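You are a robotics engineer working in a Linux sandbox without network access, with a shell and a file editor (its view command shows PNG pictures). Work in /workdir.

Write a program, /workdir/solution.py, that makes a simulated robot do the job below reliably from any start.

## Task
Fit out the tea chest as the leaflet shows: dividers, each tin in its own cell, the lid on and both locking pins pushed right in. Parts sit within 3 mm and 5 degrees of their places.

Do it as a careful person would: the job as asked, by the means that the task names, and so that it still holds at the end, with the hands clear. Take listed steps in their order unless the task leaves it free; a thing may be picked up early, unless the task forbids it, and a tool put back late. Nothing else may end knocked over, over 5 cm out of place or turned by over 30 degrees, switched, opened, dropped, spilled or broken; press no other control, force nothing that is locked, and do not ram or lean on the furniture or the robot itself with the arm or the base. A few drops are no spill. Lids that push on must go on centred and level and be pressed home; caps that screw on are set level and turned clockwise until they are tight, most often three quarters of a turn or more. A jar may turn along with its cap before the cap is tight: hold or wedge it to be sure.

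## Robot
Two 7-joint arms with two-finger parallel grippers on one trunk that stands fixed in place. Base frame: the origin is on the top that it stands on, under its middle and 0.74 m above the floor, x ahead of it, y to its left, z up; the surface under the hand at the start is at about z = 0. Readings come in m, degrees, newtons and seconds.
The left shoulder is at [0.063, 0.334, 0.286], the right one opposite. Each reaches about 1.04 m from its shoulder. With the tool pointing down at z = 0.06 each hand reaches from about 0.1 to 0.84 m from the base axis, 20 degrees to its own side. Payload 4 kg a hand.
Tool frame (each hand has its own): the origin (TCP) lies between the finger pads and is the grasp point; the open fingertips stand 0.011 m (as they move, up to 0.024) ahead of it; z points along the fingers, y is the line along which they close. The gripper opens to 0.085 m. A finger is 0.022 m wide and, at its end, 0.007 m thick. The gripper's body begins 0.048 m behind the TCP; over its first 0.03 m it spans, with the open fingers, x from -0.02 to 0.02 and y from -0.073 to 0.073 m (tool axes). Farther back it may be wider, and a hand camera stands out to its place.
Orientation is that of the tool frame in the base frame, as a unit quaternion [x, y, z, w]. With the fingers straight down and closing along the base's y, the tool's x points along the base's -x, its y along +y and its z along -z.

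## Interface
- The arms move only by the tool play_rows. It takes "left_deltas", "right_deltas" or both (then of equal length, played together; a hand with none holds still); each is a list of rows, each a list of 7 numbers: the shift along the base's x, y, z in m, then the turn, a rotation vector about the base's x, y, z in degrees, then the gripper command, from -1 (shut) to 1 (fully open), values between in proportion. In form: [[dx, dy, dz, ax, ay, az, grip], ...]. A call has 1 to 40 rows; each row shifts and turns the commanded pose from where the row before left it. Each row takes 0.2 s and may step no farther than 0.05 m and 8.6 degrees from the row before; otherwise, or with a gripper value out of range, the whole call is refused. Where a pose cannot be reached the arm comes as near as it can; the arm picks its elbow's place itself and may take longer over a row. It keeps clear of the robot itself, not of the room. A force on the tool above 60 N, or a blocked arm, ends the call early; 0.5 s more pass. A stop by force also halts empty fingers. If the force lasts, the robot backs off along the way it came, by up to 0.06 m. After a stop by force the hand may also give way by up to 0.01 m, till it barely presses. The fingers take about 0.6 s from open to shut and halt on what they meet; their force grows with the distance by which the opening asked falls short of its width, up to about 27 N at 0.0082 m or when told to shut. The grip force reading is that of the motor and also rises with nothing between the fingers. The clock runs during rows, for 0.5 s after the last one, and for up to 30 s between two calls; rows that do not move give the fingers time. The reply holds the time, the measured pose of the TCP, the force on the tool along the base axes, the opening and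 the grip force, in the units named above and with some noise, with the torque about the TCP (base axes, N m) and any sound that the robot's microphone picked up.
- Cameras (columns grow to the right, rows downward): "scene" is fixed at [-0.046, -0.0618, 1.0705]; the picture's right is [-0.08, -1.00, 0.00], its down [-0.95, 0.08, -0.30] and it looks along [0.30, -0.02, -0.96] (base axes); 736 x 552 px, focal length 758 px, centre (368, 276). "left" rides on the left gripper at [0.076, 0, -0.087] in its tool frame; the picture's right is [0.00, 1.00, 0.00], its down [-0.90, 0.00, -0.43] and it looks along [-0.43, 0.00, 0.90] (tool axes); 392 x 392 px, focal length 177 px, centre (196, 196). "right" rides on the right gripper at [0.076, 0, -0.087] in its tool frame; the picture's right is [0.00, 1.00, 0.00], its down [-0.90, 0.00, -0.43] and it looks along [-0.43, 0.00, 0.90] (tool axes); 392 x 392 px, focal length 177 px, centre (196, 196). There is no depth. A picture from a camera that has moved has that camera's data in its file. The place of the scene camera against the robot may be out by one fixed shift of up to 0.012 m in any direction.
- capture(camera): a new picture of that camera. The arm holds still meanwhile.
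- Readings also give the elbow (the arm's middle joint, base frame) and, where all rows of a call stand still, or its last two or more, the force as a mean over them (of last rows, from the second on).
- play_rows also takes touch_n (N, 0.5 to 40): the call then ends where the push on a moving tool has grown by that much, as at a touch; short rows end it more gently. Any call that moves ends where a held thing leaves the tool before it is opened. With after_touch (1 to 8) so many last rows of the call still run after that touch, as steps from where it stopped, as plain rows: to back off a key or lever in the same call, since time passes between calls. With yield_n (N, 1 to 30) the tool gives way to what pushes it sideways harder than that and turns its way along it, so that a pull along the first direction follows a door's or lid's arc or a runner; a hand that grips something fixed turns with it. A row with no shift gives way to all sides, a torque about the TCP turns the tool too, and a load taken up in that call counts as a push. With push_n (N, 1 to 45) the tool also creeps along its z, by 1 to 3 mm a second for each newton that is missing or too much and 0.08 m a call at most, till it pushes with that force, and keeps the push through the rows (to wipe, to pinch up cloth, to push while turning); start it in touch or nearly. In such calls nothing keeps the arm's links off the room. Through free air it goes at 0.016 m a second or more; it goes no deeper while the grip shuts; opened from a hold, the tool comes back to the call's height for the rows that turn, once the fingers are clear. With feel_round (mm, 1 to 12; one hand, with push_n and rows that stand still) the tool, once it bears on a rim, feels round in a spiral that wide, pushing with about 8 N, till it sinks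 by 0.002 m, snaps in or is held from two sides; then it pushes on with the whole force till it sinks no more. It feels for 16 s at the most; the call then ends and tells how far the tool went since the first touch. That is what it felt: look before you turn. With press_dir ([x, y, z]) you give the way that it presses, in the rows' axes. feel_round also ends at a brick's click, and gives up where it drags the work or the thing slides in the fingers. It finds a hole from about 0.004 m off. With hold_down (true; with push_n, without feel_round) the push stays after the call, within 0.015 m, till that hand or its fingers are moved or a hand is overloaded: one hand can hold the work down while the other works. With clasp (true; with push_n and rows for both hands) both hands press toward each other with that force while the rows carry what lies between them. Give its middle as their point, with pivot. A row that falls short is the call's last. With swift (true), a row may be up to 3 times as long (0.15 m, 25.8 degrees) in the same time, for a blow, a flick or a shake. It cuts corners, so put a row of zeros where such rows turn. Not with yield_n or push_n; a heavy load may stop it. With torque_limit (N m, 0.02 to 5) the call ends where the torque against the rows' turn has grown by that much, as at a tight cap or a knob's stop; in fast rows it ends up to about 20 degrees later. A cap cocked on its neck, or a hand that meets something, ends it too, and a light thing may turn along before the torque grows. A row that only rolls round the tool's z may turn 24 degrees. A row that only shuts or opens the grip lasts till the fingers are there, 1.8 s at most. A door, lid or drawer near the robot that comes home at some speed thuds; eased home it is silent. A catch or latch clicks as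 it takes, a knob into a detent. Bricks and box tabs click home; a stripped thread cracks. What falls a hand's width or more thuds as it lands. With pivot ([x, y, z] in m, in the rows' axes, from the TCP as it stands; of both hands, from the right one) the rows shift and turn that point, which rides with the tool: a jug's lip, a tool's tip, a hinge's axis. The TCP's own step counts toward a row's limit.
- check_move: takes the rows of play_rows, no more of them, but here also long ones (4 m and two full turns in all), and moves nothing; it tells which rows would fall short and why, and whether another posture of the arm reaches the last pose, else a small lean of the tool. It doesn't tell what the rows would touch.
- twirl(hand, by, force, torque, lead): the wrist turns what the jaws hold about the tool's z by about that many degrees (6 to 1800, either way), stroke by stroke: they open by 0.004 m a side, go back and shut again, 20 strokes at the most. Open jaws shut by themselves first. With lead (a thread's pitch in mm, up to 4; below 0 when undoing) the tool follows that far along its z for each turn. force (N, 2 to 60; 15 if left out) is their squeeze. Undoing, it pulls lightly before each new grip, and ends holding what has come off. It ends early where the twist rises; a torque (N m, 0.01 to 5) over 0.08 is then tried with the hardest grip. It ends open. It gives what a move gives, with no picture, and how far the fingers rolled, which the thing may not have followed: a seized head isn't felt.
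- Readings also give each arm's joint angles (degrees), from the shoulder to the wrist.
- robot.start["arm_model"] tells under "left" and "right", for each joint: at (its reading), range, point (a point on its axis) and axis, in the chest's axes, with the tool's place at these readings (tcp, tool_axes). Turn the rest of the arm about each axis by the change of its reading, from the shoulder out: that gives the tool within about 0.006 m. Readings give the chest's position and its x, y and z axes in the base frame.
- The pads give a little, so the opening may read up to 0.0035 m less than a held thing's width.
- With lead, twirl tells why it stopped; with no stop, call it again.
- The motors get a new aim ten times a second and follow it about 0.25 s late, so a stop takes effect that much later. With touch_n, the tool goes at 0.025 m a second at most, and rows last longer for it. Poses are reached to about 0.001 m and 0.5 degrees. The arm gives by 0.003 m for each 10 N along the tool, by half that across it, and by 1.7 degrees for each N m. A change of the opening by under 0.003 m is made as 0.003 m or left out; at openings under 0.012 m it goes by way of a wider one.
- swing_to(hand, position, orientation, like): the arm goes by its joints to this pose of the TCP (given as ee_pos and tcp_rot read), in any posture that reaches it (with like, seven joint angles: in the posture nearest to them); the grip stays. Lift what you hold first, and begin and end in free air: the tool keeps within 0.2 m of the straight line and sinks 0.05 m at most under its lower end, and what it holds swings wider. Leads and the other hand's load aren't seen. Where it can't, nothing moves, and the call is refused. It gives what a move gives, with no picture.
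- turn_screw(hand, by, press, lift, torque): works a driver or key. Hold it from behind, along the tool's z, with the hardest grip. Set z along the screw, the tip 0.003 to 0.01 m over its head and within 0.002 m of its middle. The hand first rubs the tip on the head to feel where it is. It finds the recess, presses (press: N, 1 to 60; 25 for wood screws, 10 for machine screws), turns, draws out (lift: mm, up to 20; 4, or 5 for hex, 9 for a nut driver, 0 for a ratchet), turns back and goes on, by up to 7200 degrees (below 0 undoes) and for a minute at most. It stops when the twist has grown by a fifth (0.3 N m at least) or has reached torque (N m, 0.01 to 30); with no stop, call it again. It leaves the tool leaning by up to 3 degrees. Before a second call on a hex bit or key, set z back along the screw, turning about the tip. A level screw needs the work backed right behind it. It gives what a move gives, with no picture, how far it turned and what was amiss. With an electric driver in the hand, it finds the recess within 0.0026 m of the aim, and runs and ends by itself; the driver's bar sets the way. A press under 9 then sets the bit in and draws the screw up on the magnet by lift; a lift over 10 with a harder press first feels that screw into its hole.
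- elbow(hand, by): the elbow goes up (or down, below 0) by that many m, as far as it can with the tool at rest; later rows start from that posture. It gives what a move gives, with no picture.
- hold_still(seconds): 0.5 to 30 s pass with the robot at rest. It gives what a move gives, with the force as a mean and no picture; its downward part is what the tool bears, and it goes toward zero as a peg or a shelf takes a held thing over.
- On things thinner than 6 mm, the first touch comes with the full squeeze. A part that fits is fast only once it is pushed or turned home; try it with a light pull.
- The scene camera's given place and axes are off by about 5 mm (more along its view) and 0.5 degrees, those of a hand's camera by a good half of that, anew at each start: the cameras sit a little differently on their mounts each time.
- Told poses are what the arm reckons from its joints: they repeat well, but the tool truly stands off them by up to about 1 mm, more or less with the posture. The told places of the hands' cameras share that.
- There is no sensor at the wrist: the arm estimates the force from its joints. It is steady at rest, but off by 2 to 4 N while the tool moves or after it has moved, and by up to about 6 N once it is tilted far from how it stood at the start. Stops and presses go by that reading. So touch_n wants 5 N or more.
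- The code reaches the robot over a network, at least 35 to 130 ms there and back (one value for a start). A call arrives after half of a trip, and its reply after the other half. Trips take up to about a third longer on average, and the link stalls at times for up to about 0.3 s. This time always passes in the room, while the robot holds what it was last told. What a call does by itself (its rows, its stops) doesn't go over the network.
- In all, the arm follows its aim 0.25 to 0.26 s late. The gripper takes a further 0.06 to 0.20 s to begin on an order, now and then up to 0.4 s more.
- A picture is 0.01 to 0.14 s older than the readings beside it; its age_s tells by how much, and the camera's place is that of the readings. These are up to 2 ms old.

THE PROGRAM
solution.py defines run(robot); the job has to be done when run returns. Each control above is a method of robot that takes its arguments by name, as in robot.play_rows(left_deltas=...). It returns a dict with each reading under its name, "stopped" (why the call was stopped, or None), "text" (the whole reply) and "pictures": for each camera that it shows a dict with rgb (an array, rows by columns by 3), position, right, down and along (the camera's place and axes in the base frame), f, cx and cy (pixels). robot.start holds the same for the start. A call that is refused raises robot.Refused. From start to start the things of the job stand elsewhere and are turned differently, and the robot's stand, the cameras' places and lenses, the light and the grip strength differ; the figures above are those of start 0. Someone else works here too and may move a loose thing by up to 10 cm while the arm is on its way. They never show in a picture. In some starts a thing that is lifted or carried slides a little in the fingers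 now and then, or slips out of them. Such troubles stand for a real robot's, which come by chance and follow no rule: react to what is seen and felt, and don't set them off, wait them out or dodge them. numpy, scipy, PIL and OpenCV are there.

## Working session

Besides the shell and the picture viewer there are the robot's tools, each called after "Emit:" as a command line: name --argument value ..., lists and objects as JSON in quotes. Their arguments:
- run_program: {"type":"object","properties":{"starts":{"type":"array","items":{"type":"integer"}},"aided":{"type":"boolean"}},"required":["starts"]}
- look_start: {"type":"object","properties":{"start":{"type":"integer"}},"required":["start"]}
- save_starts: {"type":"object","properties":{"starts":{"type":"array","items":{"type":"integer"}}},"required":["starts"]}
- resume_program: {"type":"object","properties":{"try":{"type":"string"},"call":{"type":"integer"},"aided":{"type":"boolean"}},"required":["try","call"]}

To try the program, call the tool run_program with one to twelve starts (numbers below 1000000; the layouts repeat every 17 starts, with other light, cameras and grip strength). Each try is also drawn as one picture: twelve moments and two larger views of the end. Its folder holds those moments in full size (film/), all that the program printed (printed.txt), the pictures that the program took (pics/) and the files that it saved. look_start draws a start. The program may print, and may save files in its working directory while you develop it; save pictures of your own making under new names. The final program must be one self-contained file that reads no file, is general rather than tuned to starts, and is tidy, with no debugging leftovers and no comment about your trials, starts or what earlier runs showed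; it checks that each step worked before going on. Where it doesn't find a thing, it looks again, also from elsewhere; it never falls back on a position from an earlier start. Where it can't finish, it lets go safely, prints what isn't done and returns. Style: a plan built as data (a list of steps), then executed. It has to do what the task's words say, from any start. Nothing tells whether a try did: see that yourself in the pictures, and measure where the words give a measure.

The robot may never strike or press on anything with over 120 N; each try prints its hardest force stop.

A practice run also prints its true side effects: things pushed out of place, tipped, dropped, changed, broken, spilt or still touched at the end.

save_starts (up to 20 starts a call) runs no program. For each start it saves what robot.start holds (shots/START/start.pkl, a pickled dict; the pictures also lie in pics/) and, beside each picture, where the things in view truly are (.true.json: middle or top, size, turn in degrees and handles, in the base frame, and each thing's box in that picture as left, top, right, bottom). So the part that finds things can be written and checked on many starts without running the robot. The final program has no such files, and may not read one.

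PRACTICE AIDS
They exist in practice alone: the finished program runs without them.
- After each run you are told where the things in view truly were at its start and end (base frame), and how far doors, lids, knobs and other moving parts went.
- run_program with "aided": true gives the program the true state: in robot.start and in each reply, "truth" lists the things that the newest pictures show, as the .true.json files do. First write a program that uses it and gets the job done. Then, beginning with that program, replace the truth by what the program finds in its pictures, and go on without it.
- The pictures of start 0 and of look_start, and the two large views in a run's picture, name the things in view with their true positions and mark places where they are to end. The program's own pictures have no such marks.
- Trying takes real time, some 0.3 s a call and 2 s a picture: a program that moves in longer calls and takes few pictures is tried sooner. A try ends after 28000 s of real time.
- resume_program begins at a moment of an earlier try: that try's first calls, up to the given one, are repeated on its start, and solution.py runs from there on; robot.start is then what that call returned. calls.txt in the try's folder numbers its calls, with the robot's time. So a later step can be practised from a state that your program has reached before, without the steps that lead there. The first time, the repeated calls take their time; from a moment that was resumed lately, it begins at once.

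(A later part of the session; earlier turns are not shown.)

```bash
cd /workdir && cat src/e_kin.py src/f_arm.py src/g_parts.py
```

```text
# ---------------------------------------------------------------- kinematics

def spin(axis, angles):
    """Rotation matrices about one axis, for an array of angles in radians."""
    K = np.cross(np.eye(3), axis)
    a = np.asarray(angles)[..., None, None]
    return np.eye(3) + np.sin(a) * K + (1 - np.cos(a)) * (K @ K)


def euler_zyz(R, sign):
    return np.stack([np.arctan2(sign * R[..., 1, 2], sign * R[..., 0, 2]),
                     sign * np.arccos(np.clip(R[..., 2, 2], -1, 1)),
                     np.arctan2(sign * R[..., 2, 1], -sign * R[..., 2, 0])], -1)


class Chain:
    """Forward and inverse kinematics of one arm. Joint angles are in degrees."""

    def __init__(self, model, origin):
        self.limits = np.array(model["range"], float)
        self.axes = unit(model["axis"])
        self.points = np.array(model["point"]) + origin
        rotation = Rotation.from_matrix(np.array(model["tool_axes"]).T).as_matrix()
        self.tool = pose(np.array(model["tcp"]) + origin, rotation)
        self.tool, self.points, self.axes = self.forward(-np.array(model["at"]))
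        self.signs = np.sign(self.axes[:, 1] + self.axes[:, 2])
        self.shoulder = np.r_[self.points[0, :2], self.points[1, 2]]
        self.upper, self.fore = np.diff(self.points[[1, 3, 5], 2])
        self.hand = self.tool[2, 3] - self.points[5, 2]

    def forward(self, q):
        """The tool's pose and each joint's point and axis, for any array of postures."""
        q = np.radians(q)
        R = np.broadcast_to(np.eye(3), q.shape[:-1] + (3, 3))
        t = np.zeros(q.shape[:-1] + (3,))
        points, axes = [], []
        for j in range(7):
            points.append(R @ self.points[j] + t)
            axes.append(R @ self.axes[j])
            R = R @ spin(self.axes[j], q[..., j])
            t = points[-1] - R @ self.points[j]
        T = np.zeros(q.shape[:-1] + (4, 4))
        T[..., :3, :3] = R @ self.tool[:3, :3]
        T[..., :3, 3] = R @ self.tool[:3, 3] + t
        T[..., 3, 3] = 1
        return T, np.stack(points, -2), np.stack(axes, -2)

    def settle(self, q, T, steps=4):
        """The postures nearest to q that reach the poses T, and the distance left."""
        for _ in range(steps):
            now, points, axes = self.forward(q)
            D = T[..., :3, :3] @ np.swapaxes(now[..., :3, :3], -1, -2)
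            angle = 0.5 * (D[..., [2, 0, 1], [1, 2, 0]] - D[..., [1, 2, 0], [2, 0, 1]])
            error = np.concatenate([T[..., :3, 3] - now[..., :3, 3], 0.3 * angle], -1)
            Jt = np.concatenate([np.cross(axes, now[..., None, :3, 3] - points), 0.3 * axes], -1)
            gram = np.swapaxes(Jt, -1, -2) @ Jt + 1e-4 * np.eye(6)
            q = q + np.degrees(Jt @ np.linalg.solve(gram, error[..., None]))[..., 0]
        return q, np.linalg.norm(error, axis=-1)

    def postures(self, T, swivels):
        """Postures for the poses T: one for each elbow swivel and shoulder branch."""
        T = T[..., None, :, :]
        span = T[..., :3, 3] - self.hand * T[..., :3, 2] - self.shoulder
        d = np.clip(np.linalg.norm(span, axis=-1, keepdims=True), 0.15, self.upper + self.fore - 0.002)
        n = unit(span)
        along = (self.upper ** 2 - self.fore ** 2 + d ** 2) / (2 * d)
        up = unit(EZ - n * n[..., 2:])
        psi = np.radians(swivels)[:, None]
        elbow = along * n + np.sqrt(self.upper ** 2 - along ** 2) * (np.cos(psi) * up + np.sin(psi) * np.cross(n, up))
        z, fore = unit(elbow), unit(d * n - elbow)
        y = unit(np.cross(z, fore))
        upper = np.stack([np.cross(y, z), y, z], -1)
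        bend = np.arccos(np.clip((z * fore).sum(-1), -1, 1))
        wrist = np.swapaxes(upper @ spin(EY, bend), -1, -2) @ T[..., :3, :3] @ self.tool[:3, :3].T
        q = np.concatenate([np.concatenate([euler_zyz(upper, s), bend[..., None], euler_zyz(wrist, 1)], -1)
                            for s in (1, -1)], -2)
        return np.degrees(q) * self.signs

    def slack(self, q):
        """Degrees left to the nearest joint limit."""
        return np.minimum(q - self.limits[:, 0], self.limits[:, 1] - q).min(-1)


# ---------------------------------------------------------------- moving one arm

SWIVELS = np.array([0.0, 15, -15, 30, -30, 48, -48])
JOINT_WEIGHTS = np.array([1.0, 1.0, 0.7, 0.7, 0.4, 0.4, 0.25])
PARKED = np.array([0.0, -12, 0, 50, 0, 62, 0])
CLUTTER_TOP, CRUISE = 0.09, 0.106
LINK_RADII = np.array([0.05, 0.05, 0.05, 0.07, 0.048, 0.045, 0.045, 0.062])


class Slipped(Setback):
    """The held part has left the fingers."""


class Arm:
    """One arm: its readings, its plain moves and its routes past the obstacles."""

    def __init__(self, robot, name, readings):
        self.robot, self.name, self.readings = robot, name, readings
        self.chain = Chain(robot.start["arm_model"][name], np.array(robot.start["chest position"]))
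        self.side = np.sign(self.chain.shoulder[1])
        self.opening = FULL_GAP
        self.load, self.least_gap = None, 0.0
        shoulder = self.chain.shoulder
        self.column = [capsule(shoulder * (1, 1, 0), shoulder, 0.05), capsule(shoulder - 0.03 * EZ, shoulder, 0.07)]

    def read(self, key):
        return np.array(self.readings[f"{self.name}_{key}"], float)

    @property
    def q(self):
        return self.read("joint angles")

    @property
    def T(self):
        return pose(self.read("ee_pos"), Rotation.from_quat(self.read("tcp_rot")).as_matrix())

    @property
    def gap(self):
        return float(self.read("finger_gap"))

    @property
    def parked(self):
        return np.r_[(PARKED * self.chain.signs)[:6], self.q[6]]

    def links(self, q):
        points = self.chain.forward(q)[1]
        return self.column + [capsule(points[1], points[3], 0.06), capsule(points[3], points[5], 0.055)]

    def body(self, q):
        """The whole arm in a posture, as an obstacle for the other one."""
        return self.links(q) + moved(self.chain.forward(q)[0], PALM + finger_boxes(self.gap))

    def balls(self):
        """The hand with what it holds, in the tool frame."""
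        balls = hand_balls(self.gap)
        return balls if self.load is None else np.vstack([balls, self.load])

    # ---- plain moves

    def call(self, control, **arguments):
        reply = getattr(self.robot, control)(**arguments)
        self.readings.update({key: value for key, value in reply.items() if key.startswith(HANDS)})
        stopped = reply["stopped"]
        if self.load is not None and (self.gap < self.least_gap or "left the tool" in (stopped or "")):
            self.load = None
            raise Slipped("it slipped out of the fingers")
        return stopped

    def rows(self, shift, rotation, step, turn_step):
        count = int(max(1, np.ceil(np.linalg.norm(shift) / step), np.ceil(np.linalg.norm(rotation) / turn_step)))
        row = [*(np.asarray(shift) / count), *(np.asarray(rotation) / count), 2 * self.opening / FULL_GAP - 1]
        return [[float(value) for value in row] for _ in range(count)]

    def play(self, rows, **guards):
        for i in range(0, len(rows), 40):
            stopped = self.call("play_rows", **{f"{self.name}_deltas": rows[i:i + 40]}, **guards)
            if stopped:
                return stopped
        return None

    def shift(self, shift, rotation=(0, 0, 0), step=0.02, **guards):
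        """A straight move by so much. Returns why it was stopped, if it was."""
        return self.play(self.rows(shift, rotation, step, 5.0), **guards)

    def way_to(self, T):
        now = self.T
        return T[:3, 3] - now[:3, 3], Rotation.from_matrix(T[:3, :3] @ now[:3, :3].T).as_rotvec(degrees=True)

    def move(self, T, step=0.02, **guards):
        return self.shift(*self.way_to(T), step=step, **guards)

    def go(self, T, step=0.02, **guards):
        """A straight move through what should be free air, repeated until the tool is there."""
        for _ in range(4):
            stopped = self.move(T, step, **guards)
            if stopped:
                raise Setback(f"the {self.name} hand met something")
            length, angle = apart(self.T, T)
            if length < 0.25 * MM and angle < 0.2:
                return
        if length > 2 * MM or angle > 1.5:
            raise Setback(f"the {self.name} hand fell short of its aim")

    def rise(self):
        """Lifts the hand straight up until it is over everything on the table."""
        height = CRUISE - lowest(self.T, self.balls())
        if height > 2 * MM:
            self.shift(height * EZ)

    def set_gap(self, gap):
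        self.opening = float(np.clip(gap, 0, FULL_GAP))
        return self.play(self.rows(np.zeros(3), np.zeros(3), 1, 1) * 2)

    def swing(self, q):
        T = self.chain.forward(q)[0]
        return self.call("swing_to", hand=self.name, position=T[:3, 3].tolist(),
                         orientation=Rotation.from_matrix(T[:3, :3]).as_quat().tolist(), like=q.tolist())

    # ---- postures and routes

    def link_room(self, q, walls):
        """The clearance of the upper arm and the forearm."""
        points = self.chain.forward(q)[1]
        shoulder, elbow, wrist = (points[..., j, None, :] for j in (1, 3, 5))
        t = np.array([0.25, 0.5, 0.75, 1.0])[:, None]
        fore = elbow + t * (wrist - elbow)
        centres = np.concatenate([shoulder + t * (elbow - shoulder), fore], -2)
        return np.minimum(clearance(centres, LINK_RADII, walls), clearance(fore, LINK_RADII[4:], self.column))

    def postures(self, tracks, walls):
        """For each track of poses, the best posture at its first pose and how awkward the track is.

        The elbow keeps its swivel along a track. A track that cannot be followed costs infinity.
        """
        tracks = np.asarray(tracks)
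        q = self.chain.postures(tracks, SWIVELS)
        span = np.linalg.norm(tracks[..., :3, 3] - self.chain.hand * tracks[..., :3, 2] - self.chain.shoulder, axis=-1)
        slack = self.chain.slack(q).min(1)
        fit = (slack > 4) & (np.abs(q[..., 2]) < 125).all(1) & (np.abs(np.diff(q, axis=1)) < 70).all((1, 3))
        fit &= (span < self.chain.upper + self.chain.fore - 0.008).all(1)[:, None]
        room = np.zeros(fit.shape)
        if fit.any():
            room[fit] = self.link_room(np.swapaxes(q, 1, 2)[fit], walls).min(1)
        wrist_slack = 175 - np.abs(q[..., 6]).max(1)
        cost = (np.maximum(0, 16 - slack) / 12 + np.maximum(0, 30 - wrist_slack) / 30 + (0.04 - room) * 30
                + np.tile(np.abs(SWIVELS), 2) / 60 + np.abs(q[:, 0, :, 2]) / 150
                + np.maximum(0, 15 - q[..., 5].min(1)) / 20)
        cost = np.where(fit & (room > 0.012), cost, np.inf)
        best, each = cost.argmin(1), np.arange(len(tracks))
        return q[each, 0, best], cost[each, best]

    def effort(self, q, start=None):
        return np.linalg.norm((q - (self.q if start is None else start)) * JOINT_WEIGHTS, axis=-1) / 100

    def leg_room(self, a, b, walls, things):
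        q = np.linspace(a, b, 3 + int(np.abs((b - a) * np.maximum(JOINT_WEIGHTS, 0.5)).max() / 2))
        hand = room_for(self.chain.forward(q)[0], self.balls(), walls + things + self.column, 0.025)
        return np.minimum(hand, self.link_room(q, walls))

    def detours(self, start, goal):
        yield []
        ends = np.array([start, goal])
        T = self.chain.forward(ends)[0]
        inward = unit((self.chain.shoulder + (0.35, -0.1 * self.side, 0) - T[:, :3, 3]) * (1, 1, 0))
        for height, pull in ((0.03, 0), (0.07, 0.02), (0.12, 0.06), (0.2, 0.12)):
            high = self.chain.settle(ends, pose(height * EZ + pull * inward) @ T, 8)[0]
            middle = high.mean(0)
            top = self.chain.settle(middle, raised(self.chain.forward(middle)[0], height), 8)[0]
            yield from ([high[0]], [high[1]], [high[0], high[1]], [high[0], top, high[1]])
            for swing, lean, bend in ((0, 5, 95), (35, 10, 90), (60, 10, 85), (15, -5, 70)):
                ready = np.array([-self.side * swing, lean, 0, bend, 0, 80, 0]) * self.chain.signs
                for wrist in (start[6], goal[6]):
                    yield [high[0], np.r_[ready[:6], wrist], high[1]]

    def route(self, goal, walls, things):
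        """Postures that lead to the goal with room to spare, or None."""
        start = self.q
        need = [min(0.012, self.leg_room(q, q, walls, things).min() - 2 * MM) for q in (start, goal)]
        for vias in self.detours(start, goal):
            stops = [start, *vias, goal]
            if vias and self.chain.slack(np.array(vias)).min() < 2:
                continue
            needs = [need[0]] + [0.012] * len(vias) + [need[1]]
            if all(self.leg_room(a, b, walls, things).min() > min(m, n)
                   for a, b, m, n in zip(stops, stops[1:], needs, needs[1:])):
                return stops[1:]
        return None

    def travel(self, goal, walls, things):
        """Swings to a posture. False where there is no route or the robot refuses it."""
        stops = self.route(goal, walls, things)
        if stops is None:
            return False
        for stop in stops:
            start = self.q
            count = 1 + int(np.abs(stop - start)[:6].max() / 65)
            for q in np.linspace(start, stop, count + 1)[1:]:
                try:
                    stopped = self.swing(q)
                except self.robot.Refused:
                    return False
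                if stopped:
                    raise Setback(f"the {self.name} arm was stopped on its way: {stopped}")
        return True


# ---------------------------------------------------------------- the parts and the plan

Grip = namedtuple("Grip", "T width cost by_feel")


def pinches(tip, closing, approach, width, cost=0.0, by_feel=False):
    """The tool, either way round, with the ends of its pads on both sides of a point given in mm.

    A grip by feel first sets the fingertips down beside the part to learn the height.
    """
    place = np.multiply(tip, MM) - approach * fingertip(width * MM)
    return [Grip(pose(place, np.array([np.cross(y, approach), y, approach]).T), width * MM, cost, by_feel)
            for y in (closing, -closing)]


def leaning(closing, angle):
    return turn(closing, angle) @ -EZ


TIN_GRIPS = [grip for closing, width in ((EX, 47), (EY, 37)) for angle in range(-180, 180, 15)
             for height, cost in ((21.5, 0.5), (17.5, 0), (6, 0), (-6, 0), (-17.5, 0.2))
             if abs(angle) < 35 and height > 10 or abs(angle) > 20 and height < 20
             for grip in pinches((0, 0, height), closing, leaning(closing, angle), width, cost)]
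DIVIDER_GRIPS = [grip for angle in range(-45, 46, 15) for height, cost in ((4, 0), (9, 0.5))
                 for grip in pinches((0, 0, height), EY, leaning(EY, angle), 4.6, cost)]
LID_GRIPS = [grip for closing in (turn(EZ, yaw) @ EY for yaw in range(0, 180, 30)) for angle in (0, 15, -15)
             for grip in pinches((0, 0, 54), closing, leaning(closing, angle), 26, abs(angle) / 15)]
PIN_GRIPS = [grip._replace(cost=angle / 10 + 3 * (grip.T[0, 0] < 0)) for angle in (0, 10)
             for grip in pinches((13.5, 0, -2.5), EY, leaning(EY, angle), 12, by_feel=True)]


class Kind(NamedTuple):
    """How one kind of part is found and fitted. Directions and poses are in its own frame."""
    shape: Shape
    heights: tuple  # at which its middle is sought
    lookalikes: np.ndarray  # poses that a first fit may have mistaken for the right one
    freedom: np.ndarray = LOOSE
    slack: float = 4  # a smaller tilt than this is taken for none
    rival: Shape = None  # another part of the same colour
    holder: list = []  # the rack or cradle that it comes in
    grips: list = []
    openings: tuple = (18 * MM, 9 * MM)  # how much wider than the part the fingers come to it
    least_slide: float = 0.0  # a smaller slide in the fingers is taken for an error of the cameras
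    way_out: np.ndarray = EZ
    stroke: float = 0.052  # from just outside its place to home
    stops: tuple = (-2.5 * MM,)  # how far short of home each push of that stroke is aimed
    play: float = 1.3 * MM  # the step of the search for its place
    firm: float = 16  # newtons that press it home
    push_point: tuple = (0, 0, 0)  # for the shut fingertips, in mm


QUARTER_TURNS = pose(R=[LEVEL, turn(EZ, 90)])
THE_CHEST = Kind(CHEST, (0.035,), QUARTER_TURNS, FLAT)
LONG = Kind(LONG_DIVIDER, (0.006, 0.022, 0.04), pose(np.outer(np.arange(-70, 71, 10) * MM, EX)), rival=SHORT_DIVIDER,
            holder=[block((-46, -26, -29), (46, 26, -8))], grips=DIVIDER_GRIPS, play=0.7 * MM, push_point=(0, 0, 20))
SHORT = LONG._replace(shape=SHORT_DIVIDER, rival=LONG_DIVIDER)
TEA_TIN = Kind(TIN, (0.025, 0.044, 0.062, 0.071), QUARTER_TURNS, grips=TIN_GRIPS, push_point=(0, 0, TIN_HALF[2]))
THE_LID = Kind(LID, (0.04,), QUARTER_TURNS, slack=2, grips=LID_GRIPS, openings=(26 * MM,), stroke=0.04,
               push_point=(0, 0, KNOB_TOP))
LOCKING_PIN = Kind(PIN, (0.006, 0.018), pose([0 * EX, PIN_HEAD * MM * EX], [LEVEL, HALF_TURN]), ON_ITS_SIDE, 14,
                   holder=[block((2, -12, -19), (13, 12, -7))], grips=PIN_GRIPS,
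                   openings=(7 * MM,), least_slide=3 * MM, way_out=EX, stroke=0.018,
                   stops=(7.5 * MM, 2.5 * MM, -3.5 * MM), firm=10, push_point=(PIN_HEAD + 11, 0, -7))

Step = namedtuple("Step", "name kind colour place")


def in_chest(x, y, z, yaw):
    """A pose in the chest's frame, from mm: x runs from the brass plate to the back, y to the left."""
    return pose(np.multiply((x, y, z), MM), turn(EZ, yaw))


def tin_step(colour, x, y):
    return Step(f"{colour} tin", TEA_TIN, colour, in_chest(x, y, CHEST_FLOOR + TIN_HALF[2], 90))


# In the leaflet's order. The outer tins of a row go in first, which leaves room for the fingers.
PLAN = [
    Step("back long divider", LONG, "maple", in_chest(22.5, 0, CHEST_FLOOR + 20, 90)),
    Step("front long divider", LONG, "maple", in_chest(-22.5, 0, CHEST_FLOOR + 20, 90)),
    Step("left short divider", SHORT, "maple", in_chest(0, 27.5, CHEST_FLOOR + 20, 0)),
    Step("right short divider", SHORT, "maple", in_chest(0, -27.5, CHEST_FLOOR + 20, 0)),
    tin_step("red", 45, 55), tin_step("yellow", 45, -55), tin_step("blue", 45, 0),
    tin_step("green", 0, 55), tin_step("orange", 0, -55), tin_step("black", 0, 0),
    tin_step("purple", -45, 55), tin_step("pink", -45, -55), tin_step("white", -45, 0),
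    Step("lid", THE_LID, "walnut", in_chest(0, 0, LID_SEAT, 0)),
    Step("left pin", LOCKING_PIN, "ivory", in_chest(0, LID_HALF[1], LID_SEAT + HOLE_HEIGHT, 90)),
    Step("right pin", LOCKING_PIN, "ivory", in_chest(0, -LID_HALF[1], LID_SEAT + HOLE_HEIGHT, -90)),
]
# The pins fit loosely, so work on one may shake the other out.
LOOK_AGAIN = ["left pin", "right pin"]


class Part:
    """A thing of the job and where it is believed to be: on the table, in a hand or in the chest."""

    def __init__(self, step):
        self.name, self.kind, self.colour, self.place = step
        self.shape = self.kind.shape
        self.carrier, self.local = None, None

    @property
    def T(self):
        return self.local if self.carrier is None else self.carrier.T @ self.local

    @property
    def middle(self):
        return apply(self.T, self.shape.middle)

    @property
    def boxes(self):
        return [] if self.local is None else moved(self.T, self.shape.solids)

    def believe(self, T, carrier=None):
        self.carrier, self.local = carrier, T if carrier is None else inv(carrier.T) @ T
```

```bash
cd /workdir && cat src/h_bench.py
```

```text
# ---------------------------------------------------------------- looking at the bench

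# What the hands keep out of, in mm from the chest: two walls, the leaflet and the corner with the cruet stand.
FURNITURE = [block((400, -900, -100), (600, 900, 1500)), block((-900, -800, -100), (900, -595, 1500)),
             Box(pose((0.285, 0.03, 0.133), turn(EY, 36)), np.array([0.012, 0.23, 0.175])),
             block((215, -570, 0), (400, -250, 32)), block((240, -480, 0), (335, -335, 90))]
# Where nothing is sought or put down: round the cruet stand and off the table's edges.
OUT_OF_BOUNDS = [block((192, -570, 0), (400, -250, 30)),
                 block((-1500, -900, -100), (-385, 1500, 0)), block((-1500, 590, -100), (900, 1500, 0))]
WORK_AREA = np.array([(-0.37, -0.57), (0.33, 0.58)])
CLUTTER = block((-2, -2, -1), (2, 2, CLUTTER_TOP), 1)
MAT_TOP = 9 * MM
PLATE = patch(14, [(-78.5, z) for z in (16, 19, 22)], -EY)[:, :3] @ turn(EZ, 90)

BEARINGS = np.array([EZ] + [turn(EZ, azimuth) @ turn(EY, slant) @ EZ for slant in (18, 35, 50, 65)
                            for azimuth in range(0, 360, 30)])
SPOTS = np.array([(0, -0.25), (0.4, -0.2), (-0.4, -0.2), (0, -0.55), (0, 0.05)])
SPOT_COSTS = np.array([0, 0.3, 0.3, 0.3, 0.3])


def aimed(z):
    return Rotation.align_vectors([z], [EZ])[0].as_matrix()


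CAMERA_TURNS = np.array([[[aimed(-bearing) @ turn(EZ, roll) @ aimed([*spot, 1]).T for roll in range(0, 360, 30)]
                          for spot in SPOTS] for bearing in BEARINGS])


def degrees_from(direction):
    return np.degrees(np.arccos(np.clip(BEARINGS @ unit(direction), -1, 1)))


def unlike(views, point):
    """A cost for each bearing that is close to one of these views."""
    return sum((np.maximum(0, 48 - degrees_from(view.bearing(point))) / 8 for view in views), np.zeros(len(BEARINGS)))


def grid(lo, hi, step):
    x, y = np.meshgrid(*(np.arange(a, b, step) for a, b in zip(lo, hi)))
    return np.c_[x.ravel(), y.ravel(), np.zeros(x.size)]


class Bench:
    """The arms, their cameras and what they have seen."""

    def __init__(self, robot):
        self.robot = robot
        readings = {key: value for key, value in robot.start.items() if key.startswith(HANDS)}
        self.arms = [Arm(robot, name, readings) for name in HANDS]
        self.cameras = {arm: Camera(inv(arm.T) @ told_pose(robot.start["pictures"][arm.name])) for arm in self.arms}
        self.chest = Part(Step("chest", THE_CHEST, "walnut", np.eye(4)))
        self.parts = [Part(step) for step in PLAN]
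        self.lid = next(part for part in self.parts if part.kind is THE_LID)
        self.furniture = [block((450, -900, 0), (900, 900, 280))]
        self.backdrop, self.fixtures = [], []
        self.area = np.array([(0.0, -0.6), (0.6, 0.6)])
        self.flat = np.zeros((0, 3))
        self.surveys = 0

    def other(self, arm):
        return self.arms[1 - self.arms.index(arm)]

    def by_distance(self, point):
        return sorted(self.arms, key=lambda arm: abs(arm.chain.shoulder[1] - point[1]))

    def things(self, *left_out):
        return [box for part in [self.chest, *self.parts] if part not in left_out for box in part.boxes]

    def walls(self, arm, parked=False):
        """All that an arm's links must miss; the other arm counts as it stands, or as parked."""
        other = self.other(arm)
        return self.furniture + MAST + other.body(other.parked if parked else other.q)

    # ---- getting about

    def travel(self, arm, q):
        held = [part for part in self.parts if part.carrier is arm]
        return arm.travel(q, self.walls(arm), self.things(*held) + [CLUTTER])

    def park(self, arm):
        if np.abs(arm.q - arm.parked).max() < 8:
            return
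        arm.rise()
        for _ in range(3):
            if self.travel(arm, arm.parked):
                return
            arm.shift(0.05 * unit(EZ - arm.T[:3, 2]))
        raise Setback(f"the {arm.name} arm finds no way out")

    def capture(self, arm):
        picture = self.robot.capture(camera=arm.name)["pictures"][arm.name]
        other = self.other(arm)
        blockers = self.backdrop + MAST + other.body(other.q) + arm.links(arm.q)
        return View(picture, self.cameras[arm], arm.T, arm.gap, blockers)

    def look(self, arm, point, reach, costs, subject=None, spot_costs=SPOT_COSTS):
        """Pictures a point from about so far, along the cheapest clear bearing. None if the arm cannot."""
        if arm.opening < FULL_GAP:
            arm.rise()
            arm.set_gap(FULL_GAP)
        walls, things = self.walls(arm), self.things(subject)
        eyes = point + np.multiply.outer(reach * np.array([1, 1.3]), BEARINGS)
        marks = point + np.vstack([np.zeros(3), CORNERS[1::2] * 12 * MM])
        marks = np.broadcast_to(marks[:, None, None], (len(marks), *eyes.shape))
        costs = costs + 5 * hidden(marks, eyes, walls + arm.column + things).mean(0) + np.array([[0], [0.8]])
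        poses = pose(eyes[:, :, None, None], CAMERA_TURNS) @ inv(self.cameras[arm].mount)
        costs = (costs[..., None, None] + spot_costs[:, None]).repeat(poses.shape[3], -1).ravel()
        poses = poses.reshape(-1, 4, 4)
        costs = costs + tilt(poses) / 45 + apart(arm.T, poses)[1] / 250
        costs[lowest(poses, arm.balls()[::4]) < CRUISE] = np.inf
        order = np.argsort(costs)[:np.isfinite(costs).sum()]
        for batch in np.array_split(order, 1 + len(order) // 250)[:8]:
            q, awkward = arm.postures(poses[batch, None], walls)
            total = costs[batch] + awkward + arm.effort(q)
            clear = (i for i in np.argsort(total)[:np.isfinite(total).sum()]
                     if room_for(poses[batch[i]], arm.balls(), walls + things + arm.column) > 0.018)
            for i in islice(clear, 4):
                if self.travel(arm, arm.chain.settle(q[i], poses[batch[i]])[0]):
                    return self.capture(arm)
        return None

    def look_with_either(self, arms, point, reach, costs, subject=None):
        for arm in arms:
            self.park(self.other(arm))
            view = self.look(arm, point, reach, costs, subject)
            if view:
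                return view
        raise Setback("neither camera can get a view")

    # ---- telling things in pictures

    def sights(self, part, views):
        return [Sight(view, part.colour, self.things(part)) for view in views]

    def seeds(self, part, sights, area, count):
        """The likeliest places of a part's middle, each with the height of what it would lie on."""
        girth = part.shape.girth
        ground = grid(*area, np.clip(0.6 * girth, 4 * MM, 15 * MM))
        if part is not self.chest:
            tops = [Box(holder.T, np.array([0.1, 0.115, 1])) for holder in (self.chest, self.lid) if holder.boxes]
            ground = np.vstack([ground, ground[least_distance(tops, ground) < 0] + 0.052 * EZ])
        points = np.vstack([ground + height * EZ for height in part.kind.heights])
        free = least_distance(self.things(part) + self.backdrop + MAST, points) > min(0.7 * girth, 0.012)
        points = np.c_[points, np.tile(ground[:, 2], len(part.kind.heights))][free]
        if part.colour == "white":
            scores = votes(sights, [dark_print(sight) for sight in sights], points[:, :3], 0.6 * girth)
        else:
            scores = votes(sights, [sight.likeness for sight in sights], points[:, :3], girth)
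        return peaks(points, scores, max(1.7 * girth, 0.02), count)

    def merit(self, part, found, sights):
        """How well a fit is borne out by its edges, its colour and its print."""
        merit = found.support * np.sqrt(filled(part.shape, found.T, sights))
        if part.kind is TEA_TIN:
            merit *= min(1.0, (0.25 if part.colour == "white" else 0.6) + 2 * abs(lettering(found.T, sights)))
        return merit

    def refine(self, part, poses, sights):
        """The best fit that grows from some poses, or None if it is another part or clashes with one."""
        shape, kind = part.shape, part.kind
        stages = SEARCH[2:] if kind is LOCKING_PIN else SEARCH
        first = fit(shape, poses, sights, stages, kind.freedom)[0]
        poses = first.T @ kind.lookalikes
        found = max(first, fit(shape, poses, sights, SEARCH[2:], kind.freedom)[0], key=weight)
        if kind.rival and weight(fit(kind.rival, poses, sights, SEARCH[2:], kind.freedom)[0]) > weight(found):
            return None
        T = found.T
        if kind is TEA_TIN and lettering(T, sights) + 0.1 * T[2, 2] < 0:
            T = T @ pose(R=turn(EX, 180))
        core = apply(T, shape.core)
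        if least_distance(self.things(part), core).min() < -1 * MM:
            return None
        return found._replace(T=settled(shape, T, kind.slack))

    def recognise(self, part, views, area, count, least):
        """Seeks a part in an area of the table. Its pose, or None if nothing has the least merit."""
        sights = self.sights(part, views)
        starts = [guesses(part.shape, seed, seed[3]) for seed in self.seeds(part, sights, area, count)]
        if part.boxes:
            starts.insert(0, np.vstack([part.T[None], guesses(part.shape, part.middle, 0.0)]))
        best = None
        for poses in starts:
            found = self.refine(part, poses, sights)
            merit = self.merit(part, found, sights) if found else 0
            if merit > least:
                best, least = found.T, merit
            if best is not None and least > SURE:
                break
        return best

    def around(self, part):
        return np.clip(part.middle[:2] + [[-0.15], [0.15]], *self.area)

    def track(self, part, views, stages=POLISH):
        """Fits a part where it is believed to be. Returns the fit and its merit."""
        sights = self.sights(part, views)
        found = fit(part.shape, part.T, sights, stages, part.kind.freedom)[0]
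        return found, self.merit(part, found, sights)

    # ---- the chest

    def find_chest(self):
        """Finds the chest from high up, and with it the furniture."""
        for arm in self.arms:
            x, _, z = arm.T[:3, 3]
            arm.shift(max(0, 0.36 - z) * EZ, step=0.04)
            arm.shift(min(0, 0.4 - x) * EX, step=0.04)
        views = [self.capture(arm) for arm in self.arms]
        for y in (0, 0.15, -0.15, 0.35, -0.35):
            point = np.array([0.27, y, 0.03])
            views = views[-3:] + [self.look_with_either(self.by_distance(point), point, 0.42, degrees_from(EZ) / 10)]
            T = self.recognise(self.chest, views, self.area, 4, 0.2)
            if T is not None:
                break
        else:
            raise Setback("the chest is nowhere to be seen")
        self.chest.believe(levelled(nearest(T @ CHEST.symmetries, np.eye(4)), 0))
        origin = pose(self.chest.T[:3, 3])
        self.furniture, self.area = moved(origin, FURNITURE), WORK_AREA + origin[:2, 3]
        feet = [Box(pose(arm.chain.shoulder * (1, 1, 0)), np.array([0.06, 0.06, 0.004])) for arm in self.arms]
        self.backdrop = self.furniture + moved(origin, OUT_OF_BOUNDS) + feet

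    def calibrate(self, arm):
        """Learns how a camera sits on its hand from views all round the chest, and finds the chest's front."""
        views = []
        for i, azimuth in enumerate(range(0, 360, 45)):
            bearing = turn(EZ, arm.side * azimuth) @ turn(EY, (18, 40)[i % 2]) @ EZ
            spot_costs = 2.0 * (np.arange(len(SPOTS)) != (1, 0, 2, 3)[i % 4])
            view = self.look(arm, self.chest.middle, 0.21, degrees_from(bearing) / 12, self.chest, spot_costs)
            views += [view] if view else []
        self.follow_chest(views[-2:])
        T, support = calibrate(self.cameras[arm], CHEST, self.chest.T, self.sights(self.chest, views))
        if len(views) < 4 or support < 0.3:
            raise Setback("the views of the chest do not agree")
        ways = levelled(T, 0) @ CHEST.symmetries
        brass = [colour_share("brass", apply(T, PLATE), -T[:3, 0], views) for T in ways]
        self.chest.believe(ways[int(brass[1] > brass[0] + 0.4)])

    def follow_chest(self, views):
        """Brings the chest's place up to date. False if it isn't seen."""
        chest, lid = self.chest, self.lid
        shape, own = (SHUT_CHEST, [chest, lid]) if lid.carrier is chest else (CHEST, [chest])
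        found = fit(shape, chest.T, [Sight(view, chest.colour, self.things(*own)) for view in views], SEARCH[3:], FLAT)[0]
        if found.seen < 150:
            return False
        if found.support < 0.22:
            turns = [turn(EZ, heading(chest.T) + yaw) for yaw in range(-45, 46, 15)]
            others = self.things(chest, *[part for part in self.parts if part.carrier is chest])
            found = fit(shape, pose(grid(*self.around(chest), 0.025)[:, None], turns),
                        [Sight(view, chest.colour, others) for view in views], SEARCH, FLAT)[0]
            if found.support < 0.2:
                return False
        chest.believe(levelled(found.T, 0))
        return True

    # ---- the loose parts

    def survey(self, calibrating=False):
        """Looks over the whole table, each time from other places, and seeks every loose part anew."""
        (x0, y0), (x1, y1) = self.area
        bearing = turn(EZ, 130 * self.surveys) @ turn(EY, 25 * bool(self.surveys)) @ EZ
        self.surveys += 1
        views = []
        for arm in self.arms:
            self.park(self.other(arm))
            if calibrating:
                self.calibrate(arm)
            for along, out in ((0.65, 0.2), (0.65, 0.62), (0.45, 0.75), (0.25, 0.62), (0.25, 0.2)):
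                point = np.array([x0 + along * (x1 - x0), (y0 + y1 + arm.side * out * (y1 - y0)) / 2, 0.03])
                views.append(self.look(arm, point, 0.31, degrees_from(bearing) / 15))
        views = [view for view in views if view]
        self.follow_chest(views)
        loose = [part for part in self.parts if part.carrier is None]
        for part in loose:
            part.believe(None)
        for part in sorted(loose, key=lambda part: (part.colour in ("white", "ivory"), -part.shape.girth)):
            part.believe(self.recognise(part, views, self.area, 7, 0.13))
        if calibrating:
            self.fixtures = [box for part in loose if part.boxes for box in moved(part.T, part.kind.holder)]
        self.flat = self.flat_spots(views)

    def flat_spots(self, views):
        """Points with nothing but table, or nothing but mat, for some way round."""
        spots = []
        ring = np.array([turn(EZ, 40 * i) @ EX * 0.048 * (1 - i % 3 / 3) for i in range(27)])
        for height in (0, MAT_TOP):
            points = grid(*self.area, 0.015) + height * EZ
            total, count = np.zeros((2, len(points), len(ring)))
            for view in views:
                uv, depth = view.project(points[:, None] + ring)
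                shown = view.shows(uv, depth, view.depths(self.things()))
                suits = view.likeness("mat") if height else band(view.hsv[..., 1], -1, 0.17, 0.04)
                total, count = total + shown * lookup(suits, uv), count + shown
            spots.append(points[(total >= 0.55 * count).all(1) & ((count > 0).mean(1) > 0.7)])
        return np.vstack(spots)

    def locate(self, part):
        """Looks at a part from near by, until views from different sides agree. Returns those views."""
        views = []
        for _ in range(10):
            if not part.boxes:
                self.survey()
                views = []
                if not part.boxes:
                    raise Setback("it is nowhere to be seen")
            middle = part.middle
            costs = unlike(views, middle)
            if part.kind is TEA_TIN and len(views) > 1:
                costs += np.minimum(*(degrees_from(s * part.T[:3, 2]) for s in (1, -1))) / 20
            reach = 0.15 + 0.7 * np.abs(part.shape.hull[:, :2]).max() + 0.02 * (part.kind is TEA_TIN)
            views = views[-2:] + [self.look_with_either(self.by_distance(middle), middle, reach, costs, part)]
            if len(views) < 2:
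                continue
            T = self.recognise(part, views, self.around(part), 4, 0.15)
            if T is None:
                if len(views) > 2:
                    part.believe(None)
                continue
            part.believe(T)
            views = [view for view in views if self.bears_out(view, part)] if self.bears_out(views[-1], part) else []
            sure = part.kind is not TEA_TIN or lettering(T, self.sights(part, views)) > 0.12 or len(views) > 2
            if len(views) > 1 and sure and np.linalg.norm(part.middle - middle) < 0.04:
                self.refresh(part, views)
                return views
        raise Setback("no two views of it agree")

    def bears_out(self, view, part):
        found, merit = self.track(part, [view], POLISH[2:])
        shift = apply(found.T, part.shape.middle) - part.middle
        return merit > 0.09 and np.linalg.norm(np.cross(shift, view.bearing(part.middle))) < 4 * MM

    def refresh(self, subject, views):
        """Checks that the neighbours of a part still are where they were."""
        for part in self.parts:
            if part is subject or part.carrier or not part.boxes or np.linalg.norm(part.middle - subject.middle) > 0.2:
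                continue
            found, merit = self.track(part, views)
            if merit < 0.13 and found.seen > 100:
                T = self.recognise(part, views, self.around(part), 3, 0.17)
                part.believe(part.T if T is None else T)
```

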